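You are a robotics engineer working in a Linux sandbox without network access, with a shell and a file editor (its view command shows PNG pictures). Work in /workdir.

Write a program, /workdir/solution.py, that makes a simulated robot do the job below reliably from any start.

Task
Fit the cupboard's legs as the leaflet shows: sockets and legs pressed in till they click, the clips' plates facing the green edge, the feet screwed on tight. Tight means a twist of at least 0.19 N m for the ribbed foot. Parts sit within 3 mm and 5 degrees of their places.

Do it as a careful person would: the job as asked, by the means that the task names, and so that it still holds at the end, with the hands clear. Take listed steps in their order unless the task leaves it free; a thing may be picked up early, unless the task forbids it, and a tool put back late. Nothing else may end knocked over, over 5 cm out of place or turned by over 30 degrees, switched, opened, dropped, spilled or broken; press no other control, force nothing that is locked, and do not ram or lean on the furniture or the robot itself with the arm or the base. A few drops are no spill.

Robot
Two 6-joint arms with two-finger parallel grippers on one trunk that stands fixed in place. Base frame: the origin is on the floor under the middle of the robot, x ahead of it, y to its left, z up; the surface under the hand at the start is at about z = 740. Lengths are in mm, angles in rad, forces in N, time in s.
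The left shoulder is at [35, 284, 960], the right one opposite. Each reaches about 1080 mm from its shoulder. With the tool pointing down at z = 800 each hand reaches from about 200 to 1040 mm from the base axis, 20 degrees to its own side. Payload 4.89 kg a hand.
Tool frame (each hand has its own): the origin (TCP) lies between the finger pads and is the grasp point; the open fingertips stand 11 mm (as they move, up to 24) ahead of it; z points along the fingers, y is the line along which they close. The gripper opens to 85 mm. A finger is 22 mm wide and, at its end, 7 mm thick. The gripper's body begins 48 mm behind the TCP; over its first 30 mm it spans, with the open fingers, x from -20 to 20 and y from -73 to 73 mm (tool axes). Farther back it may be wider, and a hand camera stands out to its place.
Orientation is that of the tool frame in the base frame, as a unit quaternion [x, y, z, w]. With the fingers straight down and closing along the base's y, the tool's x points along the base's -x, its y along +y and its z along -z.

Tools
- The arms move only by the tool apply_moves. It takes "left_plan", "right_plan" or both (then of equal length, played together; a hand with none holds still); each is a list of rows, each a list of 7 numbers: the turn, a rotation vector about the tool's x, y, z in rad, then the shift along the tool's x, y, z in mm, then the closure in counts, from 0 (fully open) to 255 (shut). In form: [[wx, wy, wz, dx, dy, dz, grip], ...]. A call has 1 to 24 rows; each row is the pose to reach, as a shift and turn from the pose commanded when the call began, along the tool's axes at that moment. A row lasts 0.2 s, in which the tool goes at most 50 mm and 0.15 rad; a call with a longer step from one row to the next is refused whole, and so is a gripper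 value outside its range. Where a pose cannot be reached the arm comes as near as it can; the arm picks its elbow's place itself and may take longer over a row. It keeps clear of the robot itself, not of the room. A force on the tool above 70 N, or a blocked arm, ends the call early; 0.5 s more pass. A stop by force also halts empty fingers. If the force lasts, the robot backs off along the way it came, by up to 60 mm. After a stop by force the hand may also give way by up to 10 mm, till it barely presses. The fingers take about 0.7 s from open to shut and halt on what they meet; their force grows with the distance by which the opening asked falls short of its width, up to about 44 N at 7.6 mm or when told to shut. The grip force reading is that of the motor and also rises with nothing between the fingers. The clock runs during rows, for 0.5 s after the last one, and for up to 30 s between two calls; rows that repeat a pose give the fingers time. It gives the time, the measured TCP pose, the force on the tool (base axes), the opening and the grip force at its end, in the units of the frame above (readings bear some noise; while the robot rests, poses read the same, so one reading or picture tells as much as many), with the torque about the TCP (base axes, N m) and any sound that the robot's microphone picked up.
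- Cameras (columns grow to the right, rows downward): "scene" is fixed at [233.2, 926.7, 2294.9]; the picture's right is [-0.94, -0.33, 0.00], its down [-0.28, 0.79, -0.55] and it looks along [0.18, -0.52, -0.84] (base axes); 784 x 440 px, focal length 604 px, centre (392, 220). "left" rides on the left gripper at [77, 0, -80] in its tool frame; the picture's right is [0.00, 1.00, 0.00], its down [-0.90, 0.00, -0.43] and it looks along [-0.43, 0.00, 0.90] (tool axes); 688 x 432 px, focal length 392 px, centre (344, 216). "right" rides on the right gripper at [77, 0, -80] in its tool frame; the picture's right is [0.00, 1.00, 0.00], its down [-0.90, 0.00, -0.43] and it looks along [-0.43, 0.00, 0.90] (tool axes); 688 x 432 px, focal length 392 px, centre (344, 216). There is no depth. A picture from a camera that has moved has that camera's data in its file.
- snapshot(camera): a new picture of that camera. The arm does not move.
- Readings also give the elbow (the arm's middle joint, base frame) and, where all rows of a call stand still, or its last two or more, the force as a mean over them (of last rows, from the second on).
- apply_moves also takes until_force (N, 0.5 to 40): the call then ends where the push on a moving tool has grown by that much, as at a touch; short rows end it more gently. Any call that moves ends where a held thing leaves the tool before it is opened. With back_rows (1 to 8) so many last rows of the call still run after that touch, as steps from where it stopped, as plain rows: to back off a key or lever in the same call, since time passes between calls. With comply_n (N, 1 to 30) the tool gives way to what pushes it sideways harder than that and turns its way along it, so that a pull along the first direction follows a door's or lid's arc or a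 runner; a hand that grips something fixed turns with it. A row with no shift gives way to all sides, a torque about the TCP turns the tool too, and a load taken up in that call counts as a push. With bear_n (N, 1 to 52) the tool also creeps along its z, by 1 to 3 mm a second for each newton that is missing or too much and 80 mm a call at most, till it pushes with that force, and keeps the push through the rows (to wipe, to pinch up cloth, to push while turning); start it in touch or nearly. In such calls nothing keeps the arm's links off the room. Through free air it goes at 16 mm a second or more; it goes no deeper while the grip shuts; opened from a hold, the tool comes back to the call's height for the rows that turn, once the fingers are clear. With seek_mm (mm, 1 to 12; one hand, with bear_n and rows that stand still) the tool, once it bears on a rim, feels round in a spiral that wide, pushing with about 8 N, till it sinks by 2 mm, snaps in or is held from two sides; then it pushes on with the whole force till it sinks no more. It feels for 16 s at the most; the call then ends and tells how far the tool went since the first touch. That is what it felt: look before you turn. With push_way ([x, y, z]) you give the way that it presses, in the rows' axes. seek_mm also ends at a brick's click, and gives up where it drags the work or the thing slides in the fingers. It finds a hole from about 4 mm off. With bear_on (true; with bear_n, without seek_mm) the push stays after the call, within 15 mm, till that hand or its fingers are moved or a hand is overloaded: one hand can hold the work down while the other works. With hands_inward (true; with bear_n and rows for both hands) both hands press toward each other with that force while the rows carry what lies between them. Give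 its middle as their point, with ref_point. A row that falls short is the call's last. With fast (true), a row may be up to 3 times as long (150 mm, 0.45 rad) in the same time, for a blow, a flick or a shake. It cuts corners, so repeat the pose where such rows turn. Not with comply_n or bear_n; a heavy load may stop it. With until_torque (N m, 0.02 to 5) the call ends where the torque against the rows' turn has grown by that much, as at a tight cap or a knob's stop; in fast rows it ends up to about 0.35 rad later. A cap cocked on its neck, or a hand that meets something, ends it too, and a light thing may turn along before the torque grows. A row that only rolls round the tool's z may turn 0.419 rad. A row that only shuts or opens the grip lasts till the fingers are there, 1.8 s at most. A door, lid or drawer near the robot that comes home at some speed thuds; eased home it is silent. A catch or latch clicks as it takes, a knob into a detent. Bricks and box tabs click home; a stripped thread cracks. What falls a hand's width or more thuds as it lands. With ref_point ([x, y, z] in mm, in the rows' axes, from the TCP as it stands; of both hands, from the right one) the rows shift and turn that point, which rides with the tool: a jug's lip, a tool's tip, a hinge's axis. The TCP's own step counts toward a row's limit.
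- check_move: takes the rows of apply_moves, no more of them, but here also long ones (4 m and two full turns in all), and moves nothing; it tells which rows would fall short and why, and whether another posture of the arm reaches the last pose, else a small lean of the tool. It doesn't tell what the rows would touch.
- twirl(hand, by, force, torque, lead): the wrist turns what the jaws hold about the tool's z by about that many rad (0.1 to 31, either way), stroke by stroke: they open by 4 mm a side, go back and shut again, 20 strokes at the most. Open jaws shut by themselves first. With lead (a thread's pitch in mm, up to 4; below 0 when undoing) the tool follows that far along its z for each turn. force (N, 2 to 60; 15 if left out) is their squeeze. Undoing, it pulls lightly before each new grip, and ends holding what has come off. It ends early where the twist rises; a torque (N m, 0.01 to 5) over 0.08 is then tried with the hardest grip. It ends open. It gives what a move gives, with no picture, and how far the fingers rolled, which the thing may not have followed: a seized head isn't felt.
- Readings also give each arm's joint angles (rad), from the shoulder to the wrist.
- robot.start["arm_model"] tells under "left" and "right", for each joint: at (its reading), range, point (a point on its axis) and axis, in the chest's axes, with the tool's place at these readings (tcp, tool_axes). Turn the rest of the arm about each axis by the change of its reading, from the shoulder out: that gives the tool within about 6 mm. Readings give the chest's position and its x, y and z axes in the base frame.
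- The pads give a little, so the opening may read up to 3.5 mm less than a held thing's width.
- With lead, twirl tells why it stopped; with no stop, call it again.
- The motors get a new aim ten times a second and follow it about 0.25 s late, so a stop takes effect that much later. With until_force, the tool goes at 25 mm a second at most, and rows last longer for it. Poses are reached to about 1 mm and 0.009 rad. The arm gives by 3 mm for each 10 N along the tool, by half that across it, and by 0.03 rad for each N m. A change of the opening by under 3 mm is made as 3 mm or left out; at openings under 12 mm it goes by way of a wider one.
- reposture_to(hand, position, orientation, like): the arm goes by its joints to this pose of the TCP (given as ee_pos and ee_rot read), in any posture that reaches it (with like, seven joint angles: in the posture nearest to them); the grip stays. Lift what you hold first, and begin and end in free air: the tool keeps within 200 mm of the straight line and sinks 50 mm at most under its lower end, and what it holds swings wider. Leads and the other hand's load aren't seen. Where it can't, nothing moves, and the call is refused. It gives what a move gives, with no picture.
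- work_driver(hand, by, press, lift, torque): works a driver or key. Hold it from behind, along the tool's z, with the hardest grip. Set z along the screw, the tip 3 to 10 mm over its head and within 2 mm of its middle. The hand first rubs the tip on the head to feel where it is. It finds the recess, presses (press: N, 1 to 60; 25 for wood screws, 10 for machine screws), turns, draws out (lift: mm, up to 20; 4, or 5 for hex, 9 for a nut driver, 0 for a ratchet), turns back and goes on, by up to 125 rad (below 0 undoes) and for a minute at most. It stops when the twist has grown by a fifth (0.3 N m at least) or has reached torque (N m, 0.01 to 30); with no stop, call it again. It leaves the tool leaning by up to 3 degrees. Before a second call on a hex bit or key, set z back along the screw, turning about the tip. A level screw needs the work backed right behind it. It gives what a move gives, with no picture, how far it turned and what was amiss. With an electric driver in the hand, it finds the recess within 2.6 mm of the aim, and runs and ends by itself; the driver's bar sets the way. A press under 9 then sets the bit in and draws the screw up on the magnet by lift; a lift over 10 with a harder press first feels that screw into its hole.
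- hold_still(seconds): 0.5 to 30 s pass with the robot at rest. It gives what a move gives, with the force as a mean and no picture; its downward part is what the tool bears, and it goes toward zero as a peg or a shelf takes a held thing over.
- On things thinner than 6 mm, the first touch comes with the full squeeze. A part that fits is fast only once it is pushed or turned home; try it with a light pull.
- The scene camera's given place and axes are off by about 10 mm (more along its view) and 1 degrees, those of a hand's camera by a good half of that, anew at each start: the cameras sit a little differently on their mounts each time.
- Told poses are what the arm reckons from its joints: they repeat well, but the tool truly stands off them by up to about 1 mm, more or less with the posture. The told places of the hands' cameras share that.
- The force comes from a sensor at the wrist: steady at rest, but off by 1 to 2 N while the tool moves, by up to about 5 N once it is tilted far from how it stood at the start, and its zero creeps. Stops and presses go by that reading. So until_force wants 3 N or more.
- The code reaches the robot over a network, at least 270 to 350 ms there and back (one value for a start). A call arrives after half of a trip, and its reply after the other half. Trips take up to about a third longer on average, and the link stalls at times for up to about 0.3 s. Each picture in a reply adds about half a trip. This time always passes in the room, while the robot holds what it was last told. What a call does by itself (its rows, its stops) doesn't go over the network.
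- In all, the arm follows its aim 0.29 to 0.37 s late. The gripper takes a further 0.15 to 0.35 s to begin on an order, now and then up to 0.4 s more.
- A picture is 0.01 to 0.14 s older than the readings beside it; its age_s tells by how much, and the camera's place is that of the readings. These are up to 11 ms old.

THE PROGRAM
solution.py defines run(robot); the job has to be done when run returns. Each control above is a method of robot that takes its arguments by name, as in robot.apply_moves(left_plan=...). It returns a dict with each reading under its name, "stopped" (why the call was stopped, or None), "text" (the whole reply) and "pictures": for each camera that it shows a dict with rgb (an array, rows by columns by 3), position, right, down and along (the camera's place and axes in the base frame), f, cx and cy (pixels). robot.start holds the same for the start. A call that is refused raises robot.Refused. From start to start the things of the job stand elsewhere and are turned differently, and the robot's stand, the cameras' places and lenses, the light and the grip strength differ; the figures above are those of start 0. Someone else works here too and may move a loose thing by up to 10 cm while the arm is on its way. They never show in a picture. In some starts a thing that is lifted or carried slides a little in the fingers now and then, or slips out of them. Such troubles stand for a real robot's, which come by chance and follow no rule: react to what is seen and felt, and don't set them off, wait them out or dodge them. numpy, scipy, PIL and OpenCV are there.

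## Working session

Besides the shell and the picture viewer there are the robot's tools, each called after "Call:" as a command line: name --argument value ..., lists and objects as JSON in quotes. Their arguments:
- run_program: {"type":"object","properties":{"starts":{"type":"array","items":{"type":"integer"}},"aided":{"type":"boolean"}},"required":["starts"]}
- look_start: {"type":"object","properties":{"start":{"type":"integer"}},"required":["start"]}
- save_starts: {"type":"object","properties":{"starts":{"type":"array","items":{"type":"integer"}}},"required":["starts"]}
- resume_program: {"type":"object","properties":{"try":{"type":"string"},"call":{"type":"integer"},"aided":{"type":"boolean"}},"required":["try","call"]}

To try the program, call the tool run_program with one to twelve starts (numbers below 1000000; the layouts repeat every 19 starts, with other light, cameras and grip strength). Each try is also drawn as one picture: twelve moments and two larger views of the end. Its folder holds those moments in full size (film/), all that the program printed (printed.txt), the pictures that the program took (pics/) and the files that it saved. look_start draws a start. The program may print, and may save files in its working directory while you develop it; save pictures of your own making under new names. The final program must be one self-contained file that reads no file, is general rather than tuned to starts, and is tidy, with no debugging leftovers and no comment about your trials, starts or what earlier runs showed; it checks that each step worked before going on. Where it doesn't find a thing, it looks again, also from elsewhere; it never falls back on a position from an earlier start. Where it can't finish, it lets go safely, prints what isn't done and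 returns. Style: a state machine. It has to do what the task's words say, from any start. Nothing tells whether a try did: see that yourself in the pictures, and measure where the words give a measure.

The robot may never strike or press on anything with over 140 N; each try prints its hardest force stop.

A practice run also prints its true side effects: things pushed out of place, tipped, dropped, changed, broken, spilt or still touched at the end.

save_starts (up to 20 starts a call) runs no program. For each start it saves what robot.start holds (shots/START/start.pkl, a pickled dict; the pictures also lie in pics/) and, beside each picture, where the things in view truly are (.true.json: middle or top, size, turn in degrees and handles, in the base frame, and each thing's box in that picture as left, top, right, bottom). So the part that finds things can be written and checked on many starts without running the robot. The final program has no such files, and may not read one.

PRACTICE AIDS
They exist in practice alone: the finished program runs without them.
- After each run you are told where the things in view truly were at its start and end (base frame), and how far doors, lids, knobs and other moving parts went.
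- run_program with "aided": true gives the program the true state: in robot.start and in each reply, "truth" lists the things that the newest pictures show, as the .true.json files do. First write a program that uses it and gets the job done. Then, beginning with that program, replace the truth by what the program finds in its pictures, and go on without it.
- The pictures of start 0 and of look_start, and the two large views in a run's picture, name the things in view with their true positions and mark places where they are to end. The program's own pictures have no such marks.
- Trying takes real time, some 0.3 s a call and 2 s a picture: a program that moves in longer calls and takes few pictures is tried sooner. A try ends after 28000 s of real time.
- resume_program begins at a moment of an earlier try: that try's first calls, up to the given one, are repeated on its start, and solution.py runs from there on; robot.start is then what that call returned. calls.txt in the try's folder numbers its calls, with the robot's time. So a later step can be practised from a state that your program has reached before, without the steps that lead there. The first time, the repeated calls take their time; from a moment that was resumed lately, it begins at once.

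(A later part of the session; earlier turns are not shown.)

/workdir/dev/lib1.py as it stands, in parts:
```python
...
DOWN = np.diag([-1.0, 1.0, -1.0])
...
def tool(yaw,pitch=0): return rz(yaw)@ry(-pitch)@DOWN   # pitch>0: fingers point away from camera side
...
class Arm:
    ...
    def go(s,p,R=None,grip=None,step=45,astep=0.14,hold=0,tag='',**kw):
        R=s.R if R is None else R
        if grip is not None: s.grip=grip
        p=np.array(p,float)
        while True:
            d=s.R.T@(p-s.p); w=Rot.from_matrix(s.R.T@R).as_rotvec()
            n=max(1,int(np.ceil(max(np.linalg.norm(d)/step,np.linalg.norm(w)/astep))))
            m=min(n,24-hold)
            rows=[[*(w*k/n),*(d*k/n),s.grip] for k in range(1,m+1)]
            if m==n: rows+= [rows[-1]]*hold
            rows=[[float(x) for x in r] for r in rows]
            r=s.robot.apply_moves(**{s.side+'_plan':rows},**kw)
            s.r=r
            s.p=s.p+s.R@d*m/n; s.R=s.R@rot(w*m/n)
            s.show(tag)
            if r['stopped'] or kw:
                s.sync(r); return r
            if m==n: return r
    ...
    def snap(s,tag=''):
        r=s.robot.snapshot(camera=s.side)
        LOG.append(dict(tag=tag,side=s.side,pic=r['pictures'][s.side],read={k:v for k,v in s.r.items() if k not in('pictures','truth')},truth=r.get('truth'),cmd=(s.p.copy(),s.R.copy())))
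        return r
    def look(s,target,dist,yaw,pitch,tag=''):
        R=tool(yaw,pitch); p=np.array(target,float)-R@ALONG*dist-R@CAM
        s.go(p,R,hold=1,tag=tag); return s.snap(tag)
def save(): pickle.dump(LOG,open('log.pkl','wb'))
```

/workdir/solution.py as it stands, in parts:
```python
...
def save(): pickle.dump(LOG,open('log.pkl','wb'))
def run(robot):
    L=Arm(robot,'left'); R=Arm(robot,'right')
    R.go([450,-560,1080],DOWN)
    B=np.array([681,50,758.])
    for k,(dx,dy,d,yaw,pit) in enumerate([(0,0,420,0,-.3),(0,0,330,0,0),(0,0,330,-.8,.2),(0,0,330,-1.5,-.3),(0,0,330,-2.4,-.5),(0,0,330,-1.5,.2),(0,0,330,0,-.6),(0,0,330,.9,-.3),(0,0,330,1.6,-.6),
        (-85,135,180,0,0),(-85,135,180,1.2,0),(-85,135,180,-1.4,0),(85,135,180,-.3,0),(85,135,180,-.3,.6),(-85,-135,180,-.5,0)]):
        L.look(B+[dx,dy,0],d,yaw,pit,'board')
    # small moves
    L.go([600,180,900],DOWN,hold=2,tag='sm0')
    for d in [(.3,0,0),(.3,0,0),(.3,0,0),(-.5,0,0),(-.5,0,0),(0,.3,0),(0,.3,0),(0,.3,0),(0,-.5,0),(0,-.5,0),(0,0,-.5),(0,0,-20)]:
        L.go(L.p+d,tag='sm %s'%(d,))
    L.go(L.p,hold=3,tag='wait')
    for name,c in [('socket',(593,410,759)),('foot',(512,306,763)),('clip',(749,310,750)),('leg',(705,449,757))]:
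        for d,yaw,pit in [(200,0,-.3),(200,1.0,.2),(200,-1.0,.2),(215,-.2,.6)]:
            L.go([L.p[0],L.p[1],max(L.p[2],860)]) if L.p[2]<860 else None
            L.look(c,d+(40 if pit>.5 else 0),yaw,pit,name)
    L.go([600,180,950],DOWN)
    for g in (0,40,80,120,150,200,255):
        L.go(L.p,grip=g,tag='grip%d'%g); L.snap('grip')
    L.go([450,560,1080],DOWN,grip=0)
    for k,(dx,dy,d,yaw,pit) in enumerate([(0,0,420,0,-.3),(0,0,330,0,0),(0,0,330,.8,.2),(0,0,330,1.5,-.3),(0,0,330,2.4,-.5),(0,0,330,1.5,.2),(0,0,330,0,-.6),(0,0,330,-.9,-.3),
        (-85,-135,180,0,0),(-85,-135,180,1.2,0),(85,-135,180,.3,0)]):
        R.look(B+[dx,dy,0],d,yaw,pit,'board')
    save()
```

```bash
cd /workdir; ls runs/004_start3; head -48 runs/004_start3/printed.txt | sed 's/ T \[[^]]*\]//; s/ gap 85.3//' | cut -c1-230
```

```text
calls.txt
film
film.png
log.pkl
pics
printed.txt
solution.py
 r t 2.8 [ 450.2 -560.2 1079.9] e [ 0.2 -0.2 -0.1] [ 4. -4.  2.] F [-0.2, 0.1, 0.0] 0.1 []
board l t 5.8 [ 671.3   49.6 1074.3] e [ 0.3 -0.4 -0.2] [ 4.  1. -3.] F [-0.5, 0.3, 0.0] 0.1 []
board l t 8.3 [617.   50.6 976.4] e [0.5 0.6 0.2] [-0.  0. -0.] F [0.3, 0.1, 0.0] 0.1 []
board l t 11.3 [607.5 126.7 958.8] e [ 0.7  0.3 -0.2] [0. 2. 3.] F [0.5, 0.5, 0.2] 0.0 []
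board l t 14.5 [681.2  47.3 985.7] e [-0.   0.2  0.2] [-2.  4. -2.] F [0.1, -0.7, 0.2] 0.1 []
board l t 17.7 [645.6  18.4 980.6] e [0.  0.8 0.2] [0. 3. 4.] F [1.0, -1.6, 0.4] 0.0 []
board l t 21.1 [673.7 156.1 958.9] e [ 0.2 -0.2 -0.1] [-3. -0.  0.] F [-0.1, 0.5, 0.1] 0.0 []
board l t 25.0 [737.2  67.8 971.6] e [-13.8  17.8  -2.9] [ -97. -107. -224.] F [-1.5, -0.3, 0.5] 0.1 ['left hand out of reach, approached as far as the arm can: row 11 (row 11: joint 3 at its end (1 is at the shoulder); short by 1
board l t 28.2 [670.9  86.  974.3] e [-11.9  33.7 -11.2] [ -99. -106. -228.] F [-0.6, 0.6, 0.1] 0.1 []
board l t 31.1 [683.4 151.4 957.1] e [  4.4  31.5 -17.4] [-101. -106. -224.] F [-1.6, 1.0, 0.8] 0.2 []
board l t 35.5 [630.3 218.4 810.1] e [ 34.5  33.4 -30.5] [-100. -102. -225.] F [0.4, 0.2, 0.2] 0.0 []
board l t 39.1 [630.7 218.2 809.4] e [ 34.8  33.4 -31.2] [ -95. -106. -230.] F [0.2, 0.4, -0.3] 0.1 []
board l t 44.8 [630.9 218.2 809.6] e [ 34.9  33.  -31. ] [-101. -104. -227.] F [-0.2, -0.1, 0.0] 0.1 []
board l t 48.1 [795.  181.3 829.6] e [ 29.2  -3.7 -11. ] [ -99. -107. -227.] F [-0.2, 0.4, -0.3] 0.1 []
board l t 51.0 [756.6 202.3 808.9] e [ 35.3   3.5 -17.2] [-100. -104. -224.] F [0.4, 0.4, 0.9] 0.1 []
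board l t 54.2 [568.7 -43.1 832.4] e [-27.2  41.8  -8.2] [ -98. -109. -223.] F [0.4, 0.4, 0.0] 0.1 []
sm0 l t 57.5 [628.3 218.9 869.4] e [ 28.3  38.9 -30.6] [-102. -108. -225.] F [0.3, 0.0, 0.0] 0.1 []
sm (0.3, 0, 0) l t 58.8 [628.2 218.7 869.4] e [ 27.9  38.7 -30.6] [-102. -108. -225.] F [0.2, 0.0, 0.0] 0.0 []
sm (0.3, 0, 0) l t 60.0 [628.2 218.7 869.4] e [ 27.6  38.7 -30.6] [-102. -108. -225.] F [0.3, 0.0, -0.1] 0.0 []
sm (0.3, 0, 0) l t 61.3 [629.1 218.2 869.5] e [ 28.2  38.2 -30.5] [-102. -108. -225.] F [-0.1, 0.2, -0.1] 0.1 []
sm (-0.5, 0, 0) l t 62.5 [628.1 218.6 869.3] e [ 27.7  38.6 -30.7] [-102. -108. -225.] F [-0.1, 0.2, 0.2] 0.1 []
sm (-0.5, 0, 0) l t 63.7 [628.1 218.6 869.4] e [ 28.2  38.6 -30.6] [-102. -108. -225.] F [-0.1, 0.3, 0.2] 0.0 []
sm (0, 0.3, 0) l t 64.8 [628.1 218.6 869.4] e [ 28.2  38.3 -30.6] [-102. -108. -225.] F [-0.2, 0.0, 0.1] 0.0 []
sm (0, 0.3, 0) l t 66.0 [628.7 219.4 869.6] e [ 28.8  38.8 -30.4] [-102. -108. -225.] F [-0.1, 0.1, 0.3] 0.0 []
sm (0, 0.3, 0) l t 67.3 [628.7 219.3 869.6] e [ 28.8  38.4 -30.4] [-102. -108. -225.] F [-0.1, -0.2, 0.3] 0.0 []
sm (0, -0.5, 0) l t 68.5 [628.7 219.3 869.6] e [ 28.8  38.9 -30.4] [-102. -108. -225.] F [-0.2, -0.2, 0.2] 0.1 []
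sm (0, -0.5, 0) l t 69.6 [628.1 218.5 869.4] e [ 28.2  38.6 -30.6] [-102. -108. -225.] F [-0.3, -0.1, 0.2] 0.1 []
sm (0, 0, -0.5) l t 70.9 [628.  218.6 868.4] e [ 28.1  38.7 -31.1] [-102. -108. -225.] F [-0.3, 0.0, 0.0] 0.1 []
sm (0, 0, -20) l t 72.1 [629.9 216.8 849.2] e [ 30.   36.9 -30.3] [-102. -106. -225.] F [0.0, 0.0, 0.4] 0.1 []
wait l t 73.9 [629.9 216.8 849.3] e [ 30.   36.9 -30.2] [-102. -108. -225.] F [0.0, 0.2, 0.1] 0.0 []
socket l t 76.4 [698.1 434.6 809.6] e [ 83.7  24.6 -48.2] [-103. -106. -224.] F [-1.0, 0.1, -0.1] 0.2 []
 l t 78.2 [698.  434.5 811.6] e [ 83.6  24.5 -48.4] [-101. -108. -224.] F [-0.9, -0.1, -0.1] 0.0 []
socket l t 81.1 [657.9 419.  806.3] e [ 80.3  33.  -49.7] [ -99. -111. -227.] F [0.4, 0.1, -0.1] 0.1 []
 l t 82.8 [656.9 419.3 809.1] e [ 79.3  33.3 -50.9] [-100. -109. -227.] F [0.3, -0.1, -0.1] 0.0 []
socket l t 87.1 [668.8 465.4 801.1] e [ 91.2  31.4 -54.9] [ -95. -104. -230.] F [0.2, 0.2, 0.4] 0.0 []
 l t 88.8 [667.9 465.6 805.6] e [ 90.3  31.6 -54.4] [ -96. -105. -228.] F [-0.4, 0.3, 0.0] 0.0 []
socket l t 91.4 [576.3 485.5 799.3] e [ 92.7  53.3 -65.6] [ -96. -108. -228.] F [0.8, 0.1, 0.9] 0.0 []
foot l t 94.5 [595.4 351.3 813.3] e [ 62.   45.3 -48.5] [ -93. -106. -227.] F [-0.9, 0.2, 0.0] 0.0 []
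foot l t 98.0 [554.5 335.9 809.7] e [ 57.9  53.9 -50.3] [ -95. -107. -224.] F [0.5, -0.6, 0.0] 0.0 []
 l t 99.8 [554.5 335.8 809.6] e [ 57.9  53.8 -50.4] [ -97. -107. -225.] F [0.8, -0.1, 0.1] 0.1 []
foot l t 104.0 [565.4 382.8 804.7] e [ 68.8  52.8 -55.3] [-101. -107. -228.] F [-0.3, 0.7, 0.0] 0.0 []
 l t 105.8 [565.3 382.8 804.7] e [ 68.7  52.8 -55.3] [-101. -107. -226.] F [-0.2, 0.4, -0.1] 0.1 []
foot l t 108.4 [475.9 401.3 803.6] e [ 73.3  73.1 -65.3] [ -94. -101. -245.] F [0.3, -0.1, 0.6] 0.0 []
clip l t 112.0 [827.6 294.4 824.6] e [ 57.2 -15.6 -24.2] [ -92.  -95. -248.] F [-1.5, 0.0, 0.0] 0.1 []
 l t 113.8 [827.1 296.4 836.4] e [ 56.7 -13.6 -23.6] [ -92.  -99. -248.] F [-1.0, 0.2, 0.1] 0.0 []
clip l t 116.6 [786.2 280.3 820.9] e [ 52.6  -5.7 -26.1] [ -92.  -99. -245.] F [0.2, -0.5, 0.1] 0.2 []
 l t 118.4 [785.6 281.7 834. ] e [ 52.   -4.3 -26. ] [ -92.  -99. -245.] F [0.4, -0.5, -0.2] 0.1 []
clip l t 122.6 [798.4 326.8 817.4] e [ 64.8  -7.2 -29.6] [ -94.  -96. -242.] F [-0.6, 0.4, 0.3] 0.1 []
```

```bash
cd /workdir; python3 - <<'EOF'
import pickle,numpy as np
from PIL import Image, ImageDraw
from scipy.spatial.transform import Rotation as Rot
L=pickle.load(open('runs/004_start3/log.pkl','rb'))
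for i,e in enumerate(L):
    p=e['pic']; s=e['side']; r=e['read']
    R=Rot.from_quat(r[s+'_ee_rot']).as_matrix(); t=np.array(r[s+'_ee_pos'])
    C=np.stack([p['right'],p['down'],p['along']],1)
    if i%4==0: print(i,e['tag'],s,np.round(R.T@(p['position']-t),2),np.round(Rot.from_matrix(R.T@C).as_rotvec(),4))
sel=[0,2,4,9,15,16,17,18,19,20,21,22,23,24,25,26,27,28,29,30]
M=Image.new('RGB',(4*440,5*276))
for k,i in enumerate(sel):
    im=Image.fromarray(L[i]['pic']['rgb']).resize((440,276),Image.LANCZOS); ImageDraw.Draw(im).text((3,3),str(i),fill=(255,0,0)); M.paste(im,((k%4)*440,(k//4)*276))
M.save('tmp/m.png')
EOF
```

```text
0 board left [ 75.93   0.64 -79.98] [-0.3466 -0.3514  1.5423]
4 board left [ 77.28   0.23 -79.33] [-0.352  -0.3499  1.5404]
8 board left [ 76.95  -0.42 -79.7 ] [-0.3467 -0.3487  1.5436]
12 board left [ 76.05   0.48 -79.77] [-0.3483 -0.3492  1.545 ]
16 socket left [ 76.02  -0.33 -79.33] [-0.3465 -0.348   1.5432]
20 foot left [ 75.88   0.1  -79.44] [-0.3442 -0.3493  1.5435]
24 clip left [ 7.575e+01 -7.000e-02 -7.966e+01] [-0.3473 -0.3496  1.5433]
28 leg left [ 76.01  -0.56 -79.73] [-0.3475 -0.3472  1.5425]
32 grip left [ 75.82   0.37 -79.43] [-0.3471 -0.3507  1.542 ]
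36 grip left [ 75.82   0.37 -79.43] [-0.347  -0.3508  1.542 ]
40 board right [ 7.722e+01 -7.000e-02 -7.988e+01] [-0.3468 -0.3475  1.5434]
44 board right [ 77.2   -0.75 -79.82] [-0.3484 -0.3463  1.5427]
48 board right [ 77.52  -0.23 -79.89] [-0.3462 -0.351   1.5414]
```

View /workdir/tmp/m.png

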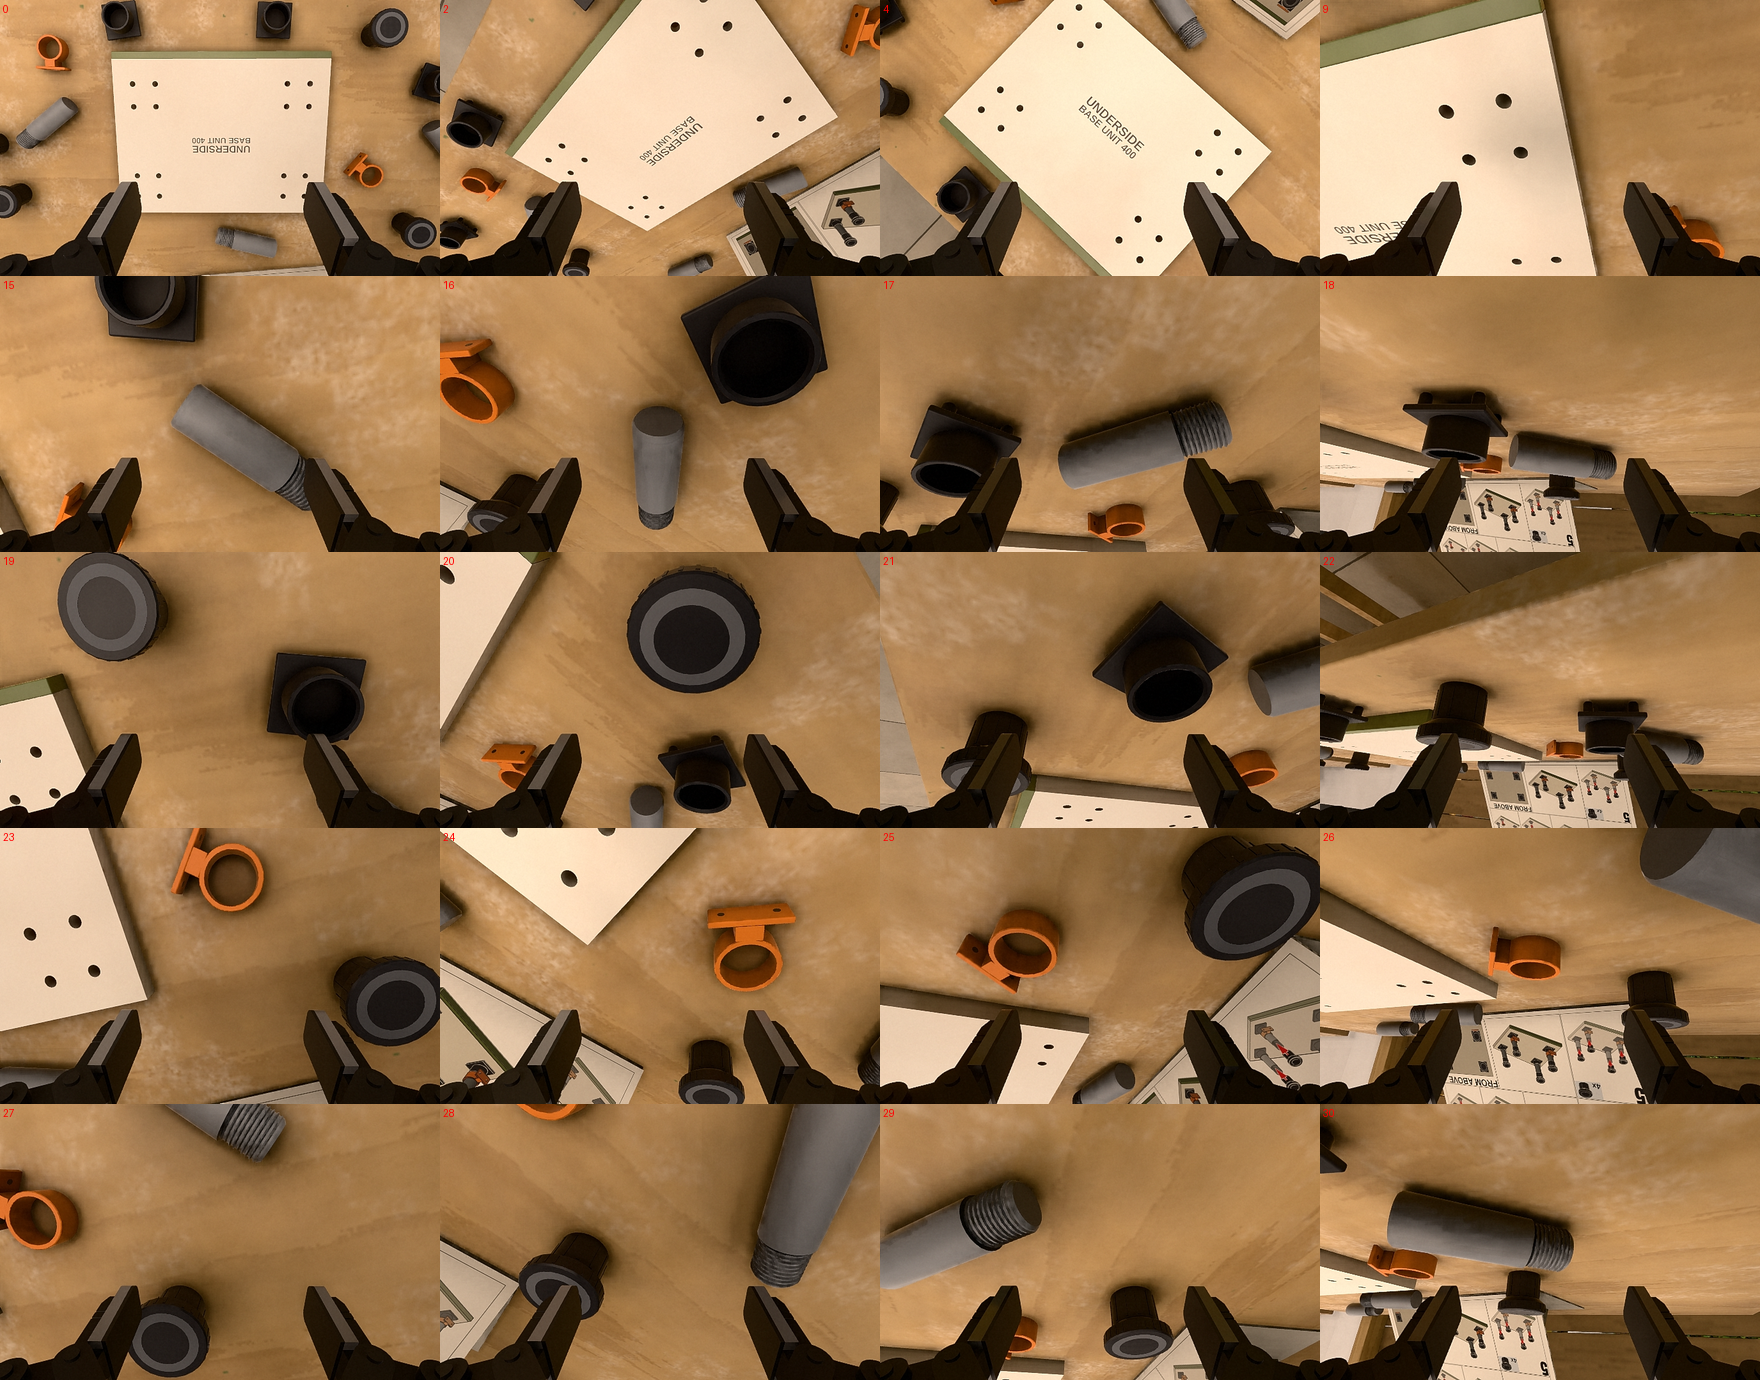

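```bash
cd /workdir; cat > dev/ba.py <<'EOF'
import pickle,numpy as np,cv2,sys
from scipy.spatial.transform import Rotation as Rot
from scipy.optimize import least_squares
L=pickle.load(open('runs/004_start3/log.pkl','rb'))
def holes(rgb):
    g=rgb.astype(np.float32).mean(2)
    bg=cv2.morphologyEx(cv2.GaussianBlur(g,(0,0),1),cv2.MORPH_CLOSE,cv2.getStructuringElement(cv2.MORPH_ELLIPSE,(45,45)))
    d=1-g/bg
    m=((d>0.4)&(bg>150)).astype(np.uint8)
    n,lab,st,ce=cv2.connectedComponentsWithStats(m)
    out=[]
    for i in range(1,n):
        x,y,w,h,a=st[i]
        if a<10 or a>1500 or x<3 or y<3 or x+w>685 or y+h>429 or a<0.6*w*h: continue
        sl=np.s_[y-2:y+h+2,x-2:x+w+2]
        wt=np.clip((d[sl]-0.2)/0.4,0,1)*cv2.dilate((lab[sl]==i).astype(np.uint8),np.ones((3,3)))
        yy,xx=np.mgrid[sl]
        out.append(((wt*xx).sum()/wt.sum(),(wt*yy).sum()/wt.sum(),wt.sum()))
    return np.array(out).reshape(-1,3)
C0=Rot.from_rotvec([-0.3473,-0.3490,1.5425]).as_matrix()
def told(e,mode):
    p=e['pic']; s=e['side']; r=e['read']
    if mode=='cam':
        return np.array(p['position']),Rot.from_matrix(np.stack([p['right'],p['down'],p['along']],1)).as_matrix()
    R=Rot.from_quat(r[s+'_ee_rot']).as_matrix(); t=np.array(r[s+'_ee_pos'])
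    return t+R@[77,0,-80],R@C0
def proj(P,t,C,x):
    t=t+C@x[:3]; C=C@Rot.from_rotvec(x[3:6]).as_matrix()
    q=(P-t)@C; u=q[:,:2]/q[:,2:]
    u=u*(1+x[7]*(u**2).sum(1,keepdims=True))
    return u*391.9*(1+x[6])+[343.5,215.5],q[:,2]
if __name__=='__main__':
  for side in ('left','right'):
    E=[e for e in L if e['side']==side and e['tag']=='board']
    H=[holes(e['pic']['rgb']) for e in E]
    if side=='left':
        t,C=told(E[0],'cam'); r=np.c_[(H[0][:,:2]-[343.5,215.5])/391.9,np.ones(len(H[0]))]@C.T
        print(np.round(t+r*((758-t[2])/r[:,2:])-[681,50,758],1)[:,:2].tolist())
    for mode in ('cam','ee'):
      for lens in (0,1):
        def pts(g):
            P=np.array([[cx+a*g[3]/2,sy*g[2]+b*g[3]/2,0] for cx in g[:2] for sy in(-1,1) for a in(-1,1) for b in(-1,1)])
            return P@Rot.from_rotvec([0,0,g[7]]).as_matrix().T+[681,50+g[4],758+g[5]]
        z=np.r_[np.zeros(8),-72,90,130,38,0,0,0,0]
        T=[told(e,mode) for e in E]
        for gate in (14,5,2.5):
            M=[]
            for (t,C),h in zip(T,H):
                u,d=proj(pts(z[8:]),t,C,z[:8]); D=np.linalg.norm(u[:,None]-h[None,:,:2],axis=2); ok=(D.min(1)<gate*330/d)&(d>0)
                M.append((np.where(ok)[0],h[D.argmin(1)[ok]]))
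            def res(z):
                P=pts(z[8:])
                return np.concatenate([(proj(P[i],t,C,z[:8])[0]-h[:,:2]).ravel() for (t,C),(i,h) in zip(T,M)]+[z[6:8]*(0.01 if lens else 1e4),z[14:15]])
            z=least_squares(res,z,loss='soft_l1',f_scale=.5).x
        print(side,mode,'n',sum(len(i) for i,h in M),'rms %.3f'%np.sqrt((res(z)**2).mean()),np.round(z[:3],2),np.round(z[3:8]*1000,1),np.round(z[8:14],2),np.round(z[15],4))
        if mode=='cam' and lens:
            P=pts(z[8:])
            print([np.round((proj(P[i],t,C,z[:8])[0]-h[:,:2]).mean(0),1).tolist() for (t,C),(i,h) in zip(T,M) if len(i)])
            print('std in view',np.round([(proj(P[i],t,C,z[:8])[0]-h[:,:2]).std(0).mean() for (t,C),(i,h) in zip(T,M) if len(i)],2))
            t,C=T[1]; i,h=M[1]; d=proj(P[i],t,C,z[:8])[1]; r=np.linalg.norm(P[i]-t,axis=1)
            print('dia',np.round(2*np.sqrt(h[:,2]*d**3/391.9**2/(t[2]-758)/np.pi),2))
EOF
python3 dev/ba.py
```

```text
[[-144.3, -271.9], [-127.3, -99.6], [-87.3, -141.6], [-87.2, -104.9], [-87.1, 109.7], [-87.1, 146.7], [-50.5, -141.5], [-50.5, -104.9], [-50.3, 109.7], [-50.2, 146.5], [-21.4, 179.6], [20.7, -21.3], [66.8, -141.3], [66.9, -104.9], [67.5, 109.3], [67.6, 146.0], [103.4, -104.9], [104.2, 109.2], [104.1, 145.0], [134.7, -112.5]]
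left cam n 168 rms 0.309 [ -0.93  -0.22 -14.92] [-6.3 -5.7 -0.7  0.  -0. ] [-68.75  91.2  130.06  37.99  -1.08   0.41] -0.001
left cam n 168 rms 0.308 [ -0.94  -0.22 -14.85] [-6.2 -5.7 -0.7  0.2 -1.4] [-68.75  91.19 130.05  37.99  -1.08   0.41] -0.0011
[[0.2, 0.1], [-0.2, 0.1], [-0.3, -0.1], [0.0, -0.2], [-0.1, -0.2], [0.3, 0.0], [0.1, 0.0], [0.2, 0.1], [0.1, 0.2], [0.0, -0.2], [-0.1, -0.0], [-0.0, -0.2], [-0.0, 0.6], [-0.5, -0.0], [-0.6, 0.4]]
std in view [0.15 0.14 0.11 0.07 0.18 0.28 0.1  0.08 0.16 0.13 0.79 0.31 0.14 0.14
 0.03]
dia [9.65 9.64 9.59 9.61 9.66 9.66 9.66 9.74 9.45 9.45 9.66 9.53]
left ee n 168 rms 0.327 [ -0.39   0.26 -14.36] [-6.6 -6.2  0.6 -0.   0. ] [-69.39  90.55 129.99  37.99  -0.43   0.26] -0.0023
left ee n 168 rms 0.326 [ -0.38   0.27 -14.2 ] [-6.6 -6.3  0.6 -0.9  0.4] [-69.39  90.56 130.01  37.99  -0.43   0.28] -0.0023
right cam n 137 rms 0.202 [-0.96 -5.44 -1.18] [-2.2 -3.7 -4.2 -0.  -0. ] [-69.37  90.59 129.92  37.99  -0.45  -0.26] 0.0004
right cam n 137 rms 0.202 [-0.97 -5.42 -1.12] [-2.2 -3.7 -4.3 -0.4 -0.1] [-69.38  90.6  129.94  38.    -0.45  -0.24] 0.0005
[[-0.1, 0.2], [0.2, 0.3], [-0.1, 0.1], [-0.1, -0.1], [-0.2, 0.1], [0.4, -0.2], [-0.0, -0.2], [-0.1, -0.1], [0.0, -0.2], [-0.1, 0.2], [-0.0, -0.1]]
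std in view [0.07 0.05 0.07 0.09 0.18 0.11 0.13 0.07 0.2  0.19 0.04]
dia [9.25 9.39 9.27 9.34 9.32 9.37 9.27 9.36 9.25 9.12 9.07 9.22 9.14 9.07]
right ee n 137 rms 0.463 [-1.07 -4.78 -1.27] [-1.6 -3.1 -3.7 -0.   0. ] [-69.17  90.82 129.94  38.02   0.42   0.3 ] 0.0007
right ee n 137 rms 0.459 [-1.16 -4.73 -1.33] [-1.5 -2.8 -3.7 -1.8  4.2] [-69.22  90.85 130.04  38.02   0.43   0.39] 0.0007
```

```bash
cd /workdir; python3 - <<'EOF'
import pickle,numpy as np
from PIL import Image, ImageDraw
from scipy.spatial.transform import Rotation as Rot
M=Image.new('RGB',(5*344,4*216)); A=[]
for s in range(19):
    d=pickle.load(open(f'shots/{s}/start.pkl','rb'))
    for side in('left','right'):
        p=d['pictures'][side]; R=Rot.from_quat(d[side+'_ee_rot']).as_matrix(); t=np.array(d[side+'_ee_pos'])
        C=np.stack([p['right'],p['down'],p['along']],1)
        A.append(np.r_[R.T@(p['position']-t),Rot.from_matrix(R.T@C).as_rotvec(),p['f']])
    side=('left','right')[s%2]
    im=Image.fromarray(d['pictures'][side]['rgb']).resize((344,216),Image.LANCZOS); ImageDraw.Draw(im).text((3,3),str(s),fill=(255,0,0)); M.paste(im,((s%5)*344,(s//5)*216))
M.save('tmp/m.png'); A=np.array(A); print(A.mean(0).round(4),A.std(0).round(4)); print(Rot.from_rotvec(A.mean(0)[3:6]).as_matrix().round(4))
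EOF
```

```text
[ 7.67259e+01 -4.95000e-02 -8.01466e+01 -3.49100e-01 -3.48800e-01
  1.54230e+00  3.91900e+02] [0.6359 0.4495 0.884  0.0013 0.0011 0.0012 0.    ]
[[ 3.000e-04 -9.026e-01 -4.304e-01]
 [ 1.000e+00  2.000e-04  2.000e-04]
 [-1.000e-04 -4.304e-01  9.026e-01]]
```

View /workdir/tmp/m.png

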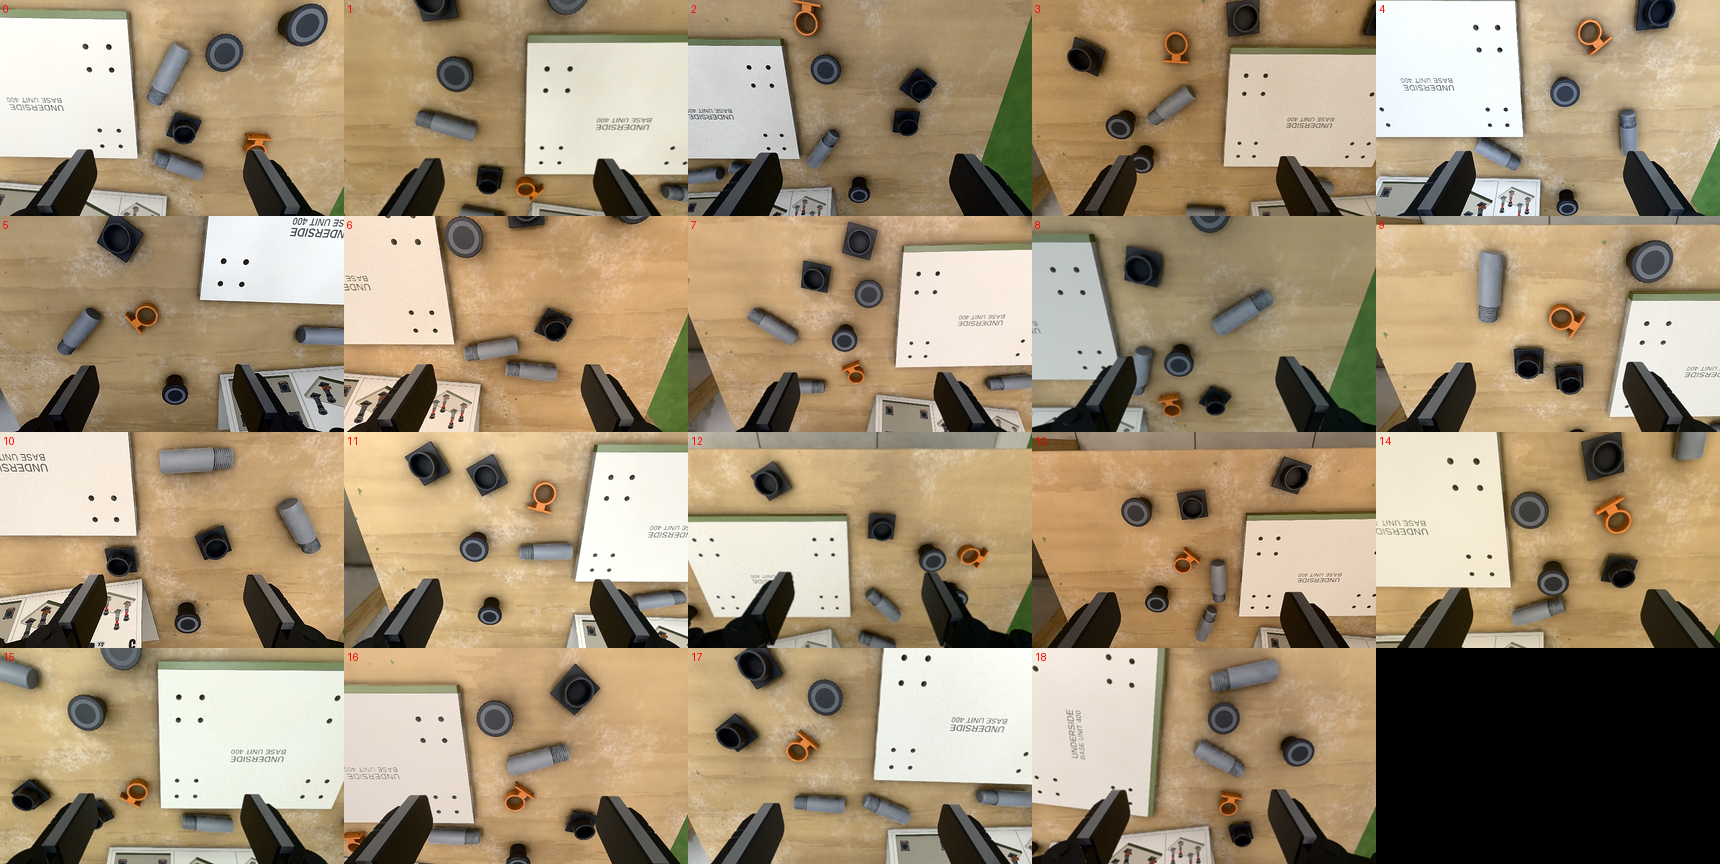

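```bash
cd /workdir; cat > dev/vis0.py <<'EOF'
import cv2
import numpy as np
from scipy.optimize import least_squares
from scipy.spatial.transform import Rotation

EX, EY, EZ = np.eye(3)
def rot(v): return Rotation.from_rotvec(v).as_matrix()
def unit(v): return np.asarray(v, float) / np.linalg.norm(v)

class Pose:
    def __init__(self, R=None, p=(0, 0, 0)):
        self.R = np.eye(3) if R is None else np.asarray(R, float)
        self.p = np.array(p, float)
    def __matmul__(self, o): return Pose(self.R @ o.R, self.R @ o.p + self.p)
    def __call__(self, P): return np.asarray(P, float) @ self.R.T + self.p
    def inv(self): return Pose(self.R.T, -self.R.T @ self.p)
    def moved(self, shift=(0,0,0), turn=(0,0,0)): return Pose(rot(turn) @ self.R, self.p + shift)

class Shape:
    def __init__(self, tubes=(), boxes=(), rings=(), plain=()):
        self.tubes, self.boxes, self.rings = list(tubes), list(boxes), list(rings)
    def hides(self, P, eye, slack=0.3):
        d = eye - P
        d = np.where(np.abs(d) < 1e-9, 1e-9, d)
        hidden = np.zeros(len(P), bool)
        def bore(x, y, r):
            q = P[:, :2] - (x, y)
            a = (d[:, :2] ** 2).sum(1); b = (q * d[:, :2]).sum(1)
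            disc = b * b - a * ((q * q).sum(1) - r * r)
            root = np.sqrt(np.maximum(disc, 0))
            return (-b - root) / a, (-b + root) / a
        for x, y, r, hole, z0, z1 in self.tubes:
            t0, t1 = bore(x, y, r - slack)
            za, zb = (z0 + slack - P[:, 2]) / d[:, 2], (z1 - slack - P[:, 2]) / d[:, 2]
            t0 = np.maximum(np.maximum(t0, np.minimum(za, zb)), 0)
            t1 = np.minimum(np.minimum(t1, np.maximum(za, zb)), 1)
            hit = t0 < t1
            if hole:
                h0, h1 = bore(x, y, hole + slack)
                hit &= (t0 < h0) | (t1 > h1)
            hidden |= hit
        for lo, hi in self.boxes:
            ta, tb = (np.add(lo, slack) - P) / d, (np.subtract(hi, slack) - P) / d
            hidden |= np.maximum(np.minimum(ta, tb).max(1), 0) < np.minimum(np.maximum(ta, tb).min(1), 1)
        return hidden
    def edges(self, eye, n=60):
        P, T = [], []
        a = np.linspace(0, 2 * np.pi, n, endpoint=False)
        out = np.c_[np.cos(a), np.sin(a), 0 * a]; around = np.c_[-np.sin(a), np.cos(a), 0 * a]
        s = np.linspace(0.1, 0.9, 12)[:, None]
        def line(A, B):
            P.append(A + s * (B - A)); T.append(np.tile(unit(B - A), (len(s), 1)))
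        for x, y, r, hole, z0, z1 in self.tubes:
            k = 1 if r > 8 else 4
            for radius in (r, hole) if hole else (r,):
                for z in (z0, z1):
                    P.append(out[::k] * radius + (x, y, z)); T.append(around[::k])
            v = eye[:2] - (x, y)
            for sg in (-1, 1):
                b = np.arctan2(v[1], v[0]) + sg * np.arccos(min(1, r / np.linalg.norm(v)))
                A = np.array([x + r * np.cos(b), y + r * np.sin(b), z0])
                line(A, A + EZ * (z1 - z0))
        for r, z in self.rings:
            P.append(out * r + EZ * z); T.append(around)
        for lo, hi in self.boxes:
            c = np.array([lo, hi], float)
            for k in range(3):
                for i in (0, 1):
                    for j in (0, 1):
                        A = c[0].copy(); A[(k + 1) % 3] = c[i, (k + 1) % 3]; A[(k + 2) % 3] = c[j, (k + 2) % 3]
                        B = A.copy(); B[k] = c[1, k]
                        line(A, B)
        return np.vstack(P), np.vstack(T)

class View:
    def __init__(self, rgb, cam):
        self.rgb = rgb; self.cam = cam; self.f = 391.9; self.c = np.array([343.5, 215.5])
        self.smooth = cv2.GaussianBlur(rgb.astype(np.float32), (0, 0), 0.8)
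    def project(self, P):
        q = (P - self.cam.p) @ self.cam.R
        return q[..., :2] / np.maximum(q[..., 2:], 1) * self.f + self.c
    def on_plane(self, uv, z):
        uv=np.atleast_2d(uv); r = np.c_[(uv - self.c) / self.f, np.ones(len(uv))] @ self.cam.R.T
        return self.cam.p + r * ((z - self.cam.p[2]) / r[:, 2:])
    def find(self, uv, n, reach):
        s = np.arange(-reach - 1.5, reach + 1.6, 0.5)
        at = (uv[:, None] + s[None, :, None] * n[:, None]).astype(np.float32)
        prof = cv2.remap(self.smooth, at[..., 0], at[..., 1], cv2.INTER_CUBIC, borderMode=cv2.BORDER_REPLICATE)
        g = np.linalg.norm(prof[:, 2:] - prof[:, :-2], axis=2)
        c = g / (prof[:, 1:-1].mean(2) + 25)
        peak = (g[:, 1:-1] >= g[:, 2:]) & (g[:, 1:-1] >= g[:, :-2])
        sc = peak * np.minimum(c[:, 1:-1], 0.4) * np.exp(-0.5 * (s[2:-2] / (0.7 * reach)) ** 2)
        k = sc.argmax(1) + 1; i = np.arange(len(uv))
        a, b, d = g[i, k - 1], g[i, k], g[i, k + 1]
        off = s[k + 1] + 0.25 * np.clip((a - d) / np.minimum(a - 2 * b + d, -1e-6), -1, 1)
        return off, np.where(sc.max(1) > 0, c[i, k], 0)
EOF
cat > dev/dims.py <<'EOF'
import sys; sys.path.insert(0,'dev')
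from vis0 import *
import pickle
from PIL import Image
L=pickle.load(open('runs/004_start3/log.pkl','rb'))
def view(i):
    p=L[i]['pic']; C=Rotation.from_matrix(np.stack([p['right'],p['down'],p['along']],1)).as_matrix()
    return View(p['rgb'],Pose(C,p['position'])@Pose(rot([-.0063,-.0057,-.0007]),[-.93,-.22,-14.92]))
def sock(d): return Shape([(0,0,d[0],d[1],d[3],d[2])]+[(a*19,b*19,d[5],0,-d[4],0) for a in(-1,1) for b in(-1,1)],[((-d[6],-d[6],0),(d[6],d[6],d[3]))])
def foot(d): return Shape([(0,0,d[0],0,0,d[1]),(0,0,d[2],0,d[1],d[3])],rings=[(d[4],d[3]),(d[5],d[3])])
def clip(d): return Shape([(0,0,d[0],d[1],d[7],d[2])],[((-d[3],-d[5],0),(d[3],-d[4],d[6])),((-d[8],-d[4],d[7]),(d[8],-19,d[2]))])
def leg(d): return Shape([(0,0,d[0],0,0,d[1]),(0,0,d[2],0,d[1],d[3])])
jobs=dict(socket=(sock,[21,17.5,29,5,10,4,28],Pose(rot(EZ*np.radians(163)),[593,410,750]),[15,16,17,18,19,20,21,22]),
 foot=(foot,[20.5,36,28,46,15,21],Pose(None,[512,306,740]),[19,20,21,22]),
 clip=(clip,[20.5,17.5,18,24,30,34,20,0,7],Pose(rot(EZ*np.radians(-38)),[749+4,310+5.5,740]),[23,24,25,26,27,17,16]),
 leg=(leg,[17,85,15,110],Pose(rot(EZ*np.radians(43))@rot(EY*np.pi/2),[705-55*np.cos(.75),449-55*np.sin(.75),757]),[15,16,17,18,28,29,30]))
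tiles=[]
for name,(mk,d,pose,idx) in jobs.items():
    V=[view(i) for i in idx]; z=np.r_[np.zeros(4),d]; z0=z.copy()
    def state(z): return mk(z[4:]),pose.moved(z[:3],EZ*z[3])
    for reach in (8,6,4,3,2,2):
        sh,ps=state(z); M=[]
        for v in V:
            eye=ps.inv()(v.cam.p); P,T=sh.edges(eye); uv=v.project(ps(P)); t=v.project(ps(P+T*.1))-uv
            n=t[:,::-1]*(1,-1)/np.linalg.norm(t,axis=1,keepdims=True)
            ok=~sh.hides(P,eye)&(uv>3).all(1)&(uv<(684,428)).all(1)&~((uv[:,1]>280)&(np.abs(uv[:,0]-348)>120))
            off,c=v.find(uv,n,reach); ok&=c>0.05
            M.append((ok,uv+n*off[:,None],n,np.sqrt(np.minimum(c,.3)/.3)))
        def res(z):
            sh,ps=state(z); r=[(z-z0)*.3]
            for v,(ok,q,n,w) in zip(V,M):
                P,T=sh.edges(ps.inv()(v.cam.p)); r.append((w*((v.project(ps(P))-q)*n).sum(1))[ok])
            return np.concatenate(r)
        z=least_squares(res,z,loss='cauchy',f_scale=reach/4).x
    print(name,np.round(state(z)[1].p,2),np.round(np.degrees(z[3]),2),np.round(z[4:],2),np.median(np.abs(res(z))).round(2))
    sh,ps=state(z)
    for j in dict(socket=[2,3,6],foot=[1,2,3],clip=[0,1,3],leg=[2,5,6])[name]:
        v=V[j]; eye=ps.inv()(v.cam.p); P,T=sh.edges(eye); uv=v.project(ps(P))[~sh.hides(P,eye)]
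        c=(uv.min(0)+uv.max(0))/2; h=(uv.max(0)-uv.min(0)).max()/2+10; k=220/h
        im=cv2.warpAffine((255*(v.rgb/255)**.55).astype(np.uint8),np.array([[k,0,220-k*c[0]],[0,k,220-k*c[1]]]),(440,440),flags=cv2.INTER_CUBIC)
        for u in (uv-c)*k+220: cv2.circle(im,tuple(np.round(u).astype(int)),1,(0,255,0),-1)
        tiles.append(im)
Image.fromarray(np.hstack([np.vstack(tiles[i:i+3]) for i in range(0,12,3)])).save('tmp/m.png')
EOF
python3 dev/dims.py
```

```text
socket [593.7  409.32 751.94] -0.54 [21.27 18.76 27.39  4.23 10.47  4.05 27.62] 0.5
foot [512.05 305.52 741.25] 19.3 [20.21 35.7  28.25 46.03 16.   22.12] 0.23
clip [753.69 313.94 740.98] -0.12 [20.84 17.52 19.31 23.88 29.97 33.72 19.31 -0.24  8.01] 0.32
leg [665.16 411.39 756.85] -0.39 [ 16.82  84.66  15.23 106.66] 0.6
```

View /workdir/tmp/m.png

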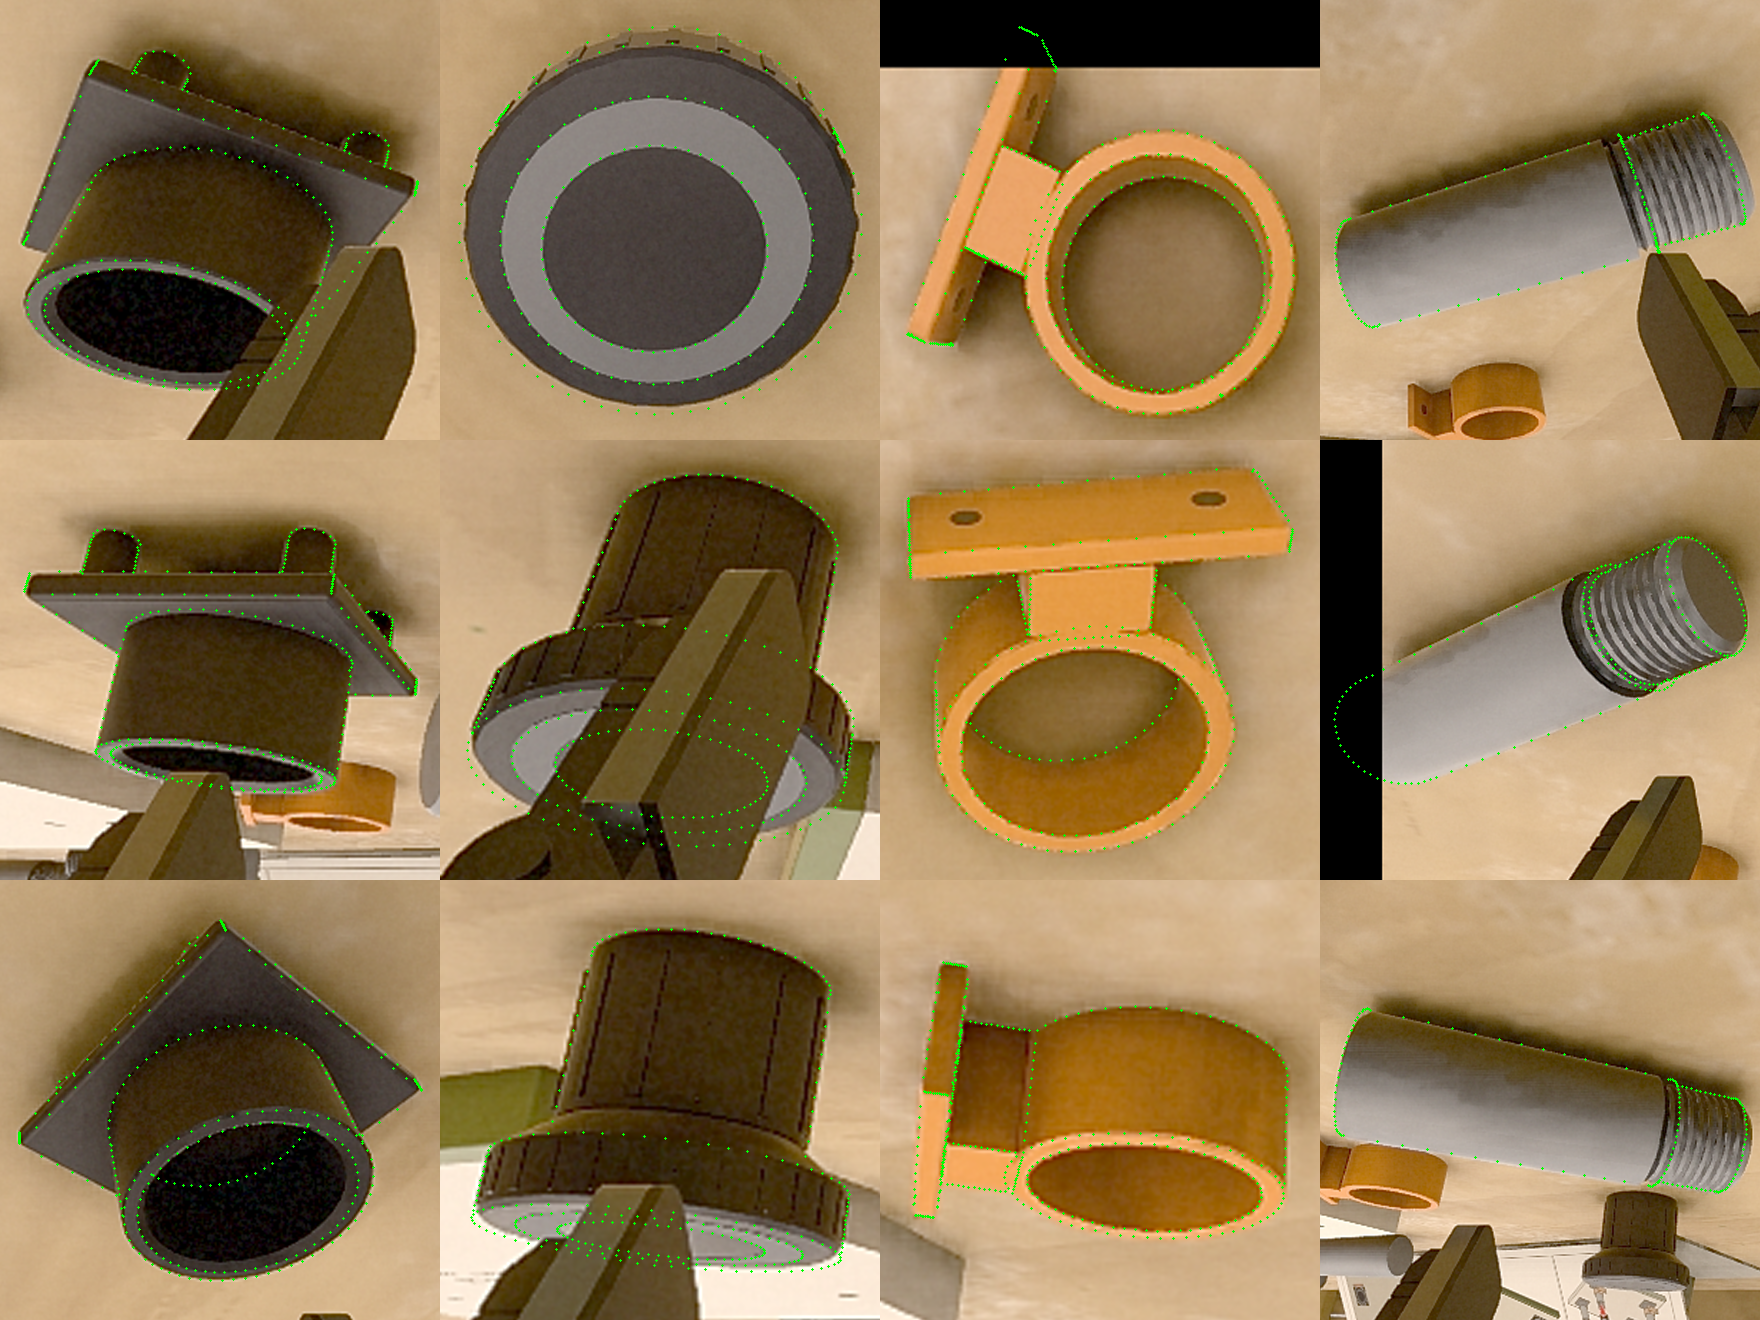

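```bash
cd /workdir; cat dev/lib1.py > solution.py; python3 - <<'EOF'
s=open('/workdir/solution.py').read()
s=s.replace("if r['stopped'] or kw:","if r['stopped'] or kw or 'out of reach' in r['text']:")
open('/workdir/dev/lib1.py','w').write(s)
s+='''
def run(robot):
    L=Arm(robot,'left'); R=Arm(robot,'right')
    # the right camera looks at the left hand
    L.go([600,200,1000],DOWN)
    R.go([600,-130,1080],tool(np.pi/2,0.0)); R.look([580,200,1060],330,np.pi/2,np.pi/2-0.4449,'hand')
    R.look([560,200,1180],400,np.pi/2,np.pi/2-0.4449,'hand')
    L.go([600,200,1000],tool(np.pi/2)); R.look([600,200,1060],330,np.pi/2,np.pi/2-0.4449,'hand')
    L.go([600,200,1000],tool(np.pi/2),grip=150,hold=3); R.snap('hand')
    L.go([600,200,1000],DOWN,grip=0)
    R.go([450,-560,1080],DOWN)
    B=np.array([618,-21,758.])
    for k,(dx,dy,d,yaw,pit) in enumerate([(0,100,480,0,-.2),(0,0,330,-.8,.2),(0,0,330,-1.5,-.3),(0,0,330,-2.4,-.5),(0,0,300,1.0,-.2),(0,0,300,0,0)]):
        L.look(B+[dx,dy,0],d,yaw,pit,'board')
    L.look([950,100,800],480,0,-.1,'leaflet')
    L.look([950,0,870],480,0,.3,'leaflet')
    L.look([950,100,800],450,-1.0,.1,'leaflet')
    L.go([650,300,1000],DOWN)
    for name,c in [('socket',(778,303,759)),('foot',(535,260,763)),('leg',(745,456,757)),('clip',(543,350,750))]:
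        for d,yaw,pit in [(180,0,-.4),(180,0,0),(180,1.4,0),(190,-1.4,0),(220,-2.6,0),(260,.3,.4)]:
            L.look(c,d,yaw,pit,name)
    L.go([600,30,850],DOWN)
    for g in (0,50,85,125,155,255):
        L.go(L.p,grip=g,tag='grip%d'%g); L.snap('grip')
    L.go(L.p,grip=0)
    for d in [(.3,0,0),(.3,0,0),(.3,0,0),(.3,0,0),(0,.5,0),(0,.5,0),(0,.5,0),(0,0,-10),(0,0,-10),(20,0,0),(20,0,0)]:
        L.go(L.p+d,tag='sm'); L.snap('sm')
    save()
'''
open('/workdir/solution.py','w').write(s)
EOF
```

```text
(no output)
```

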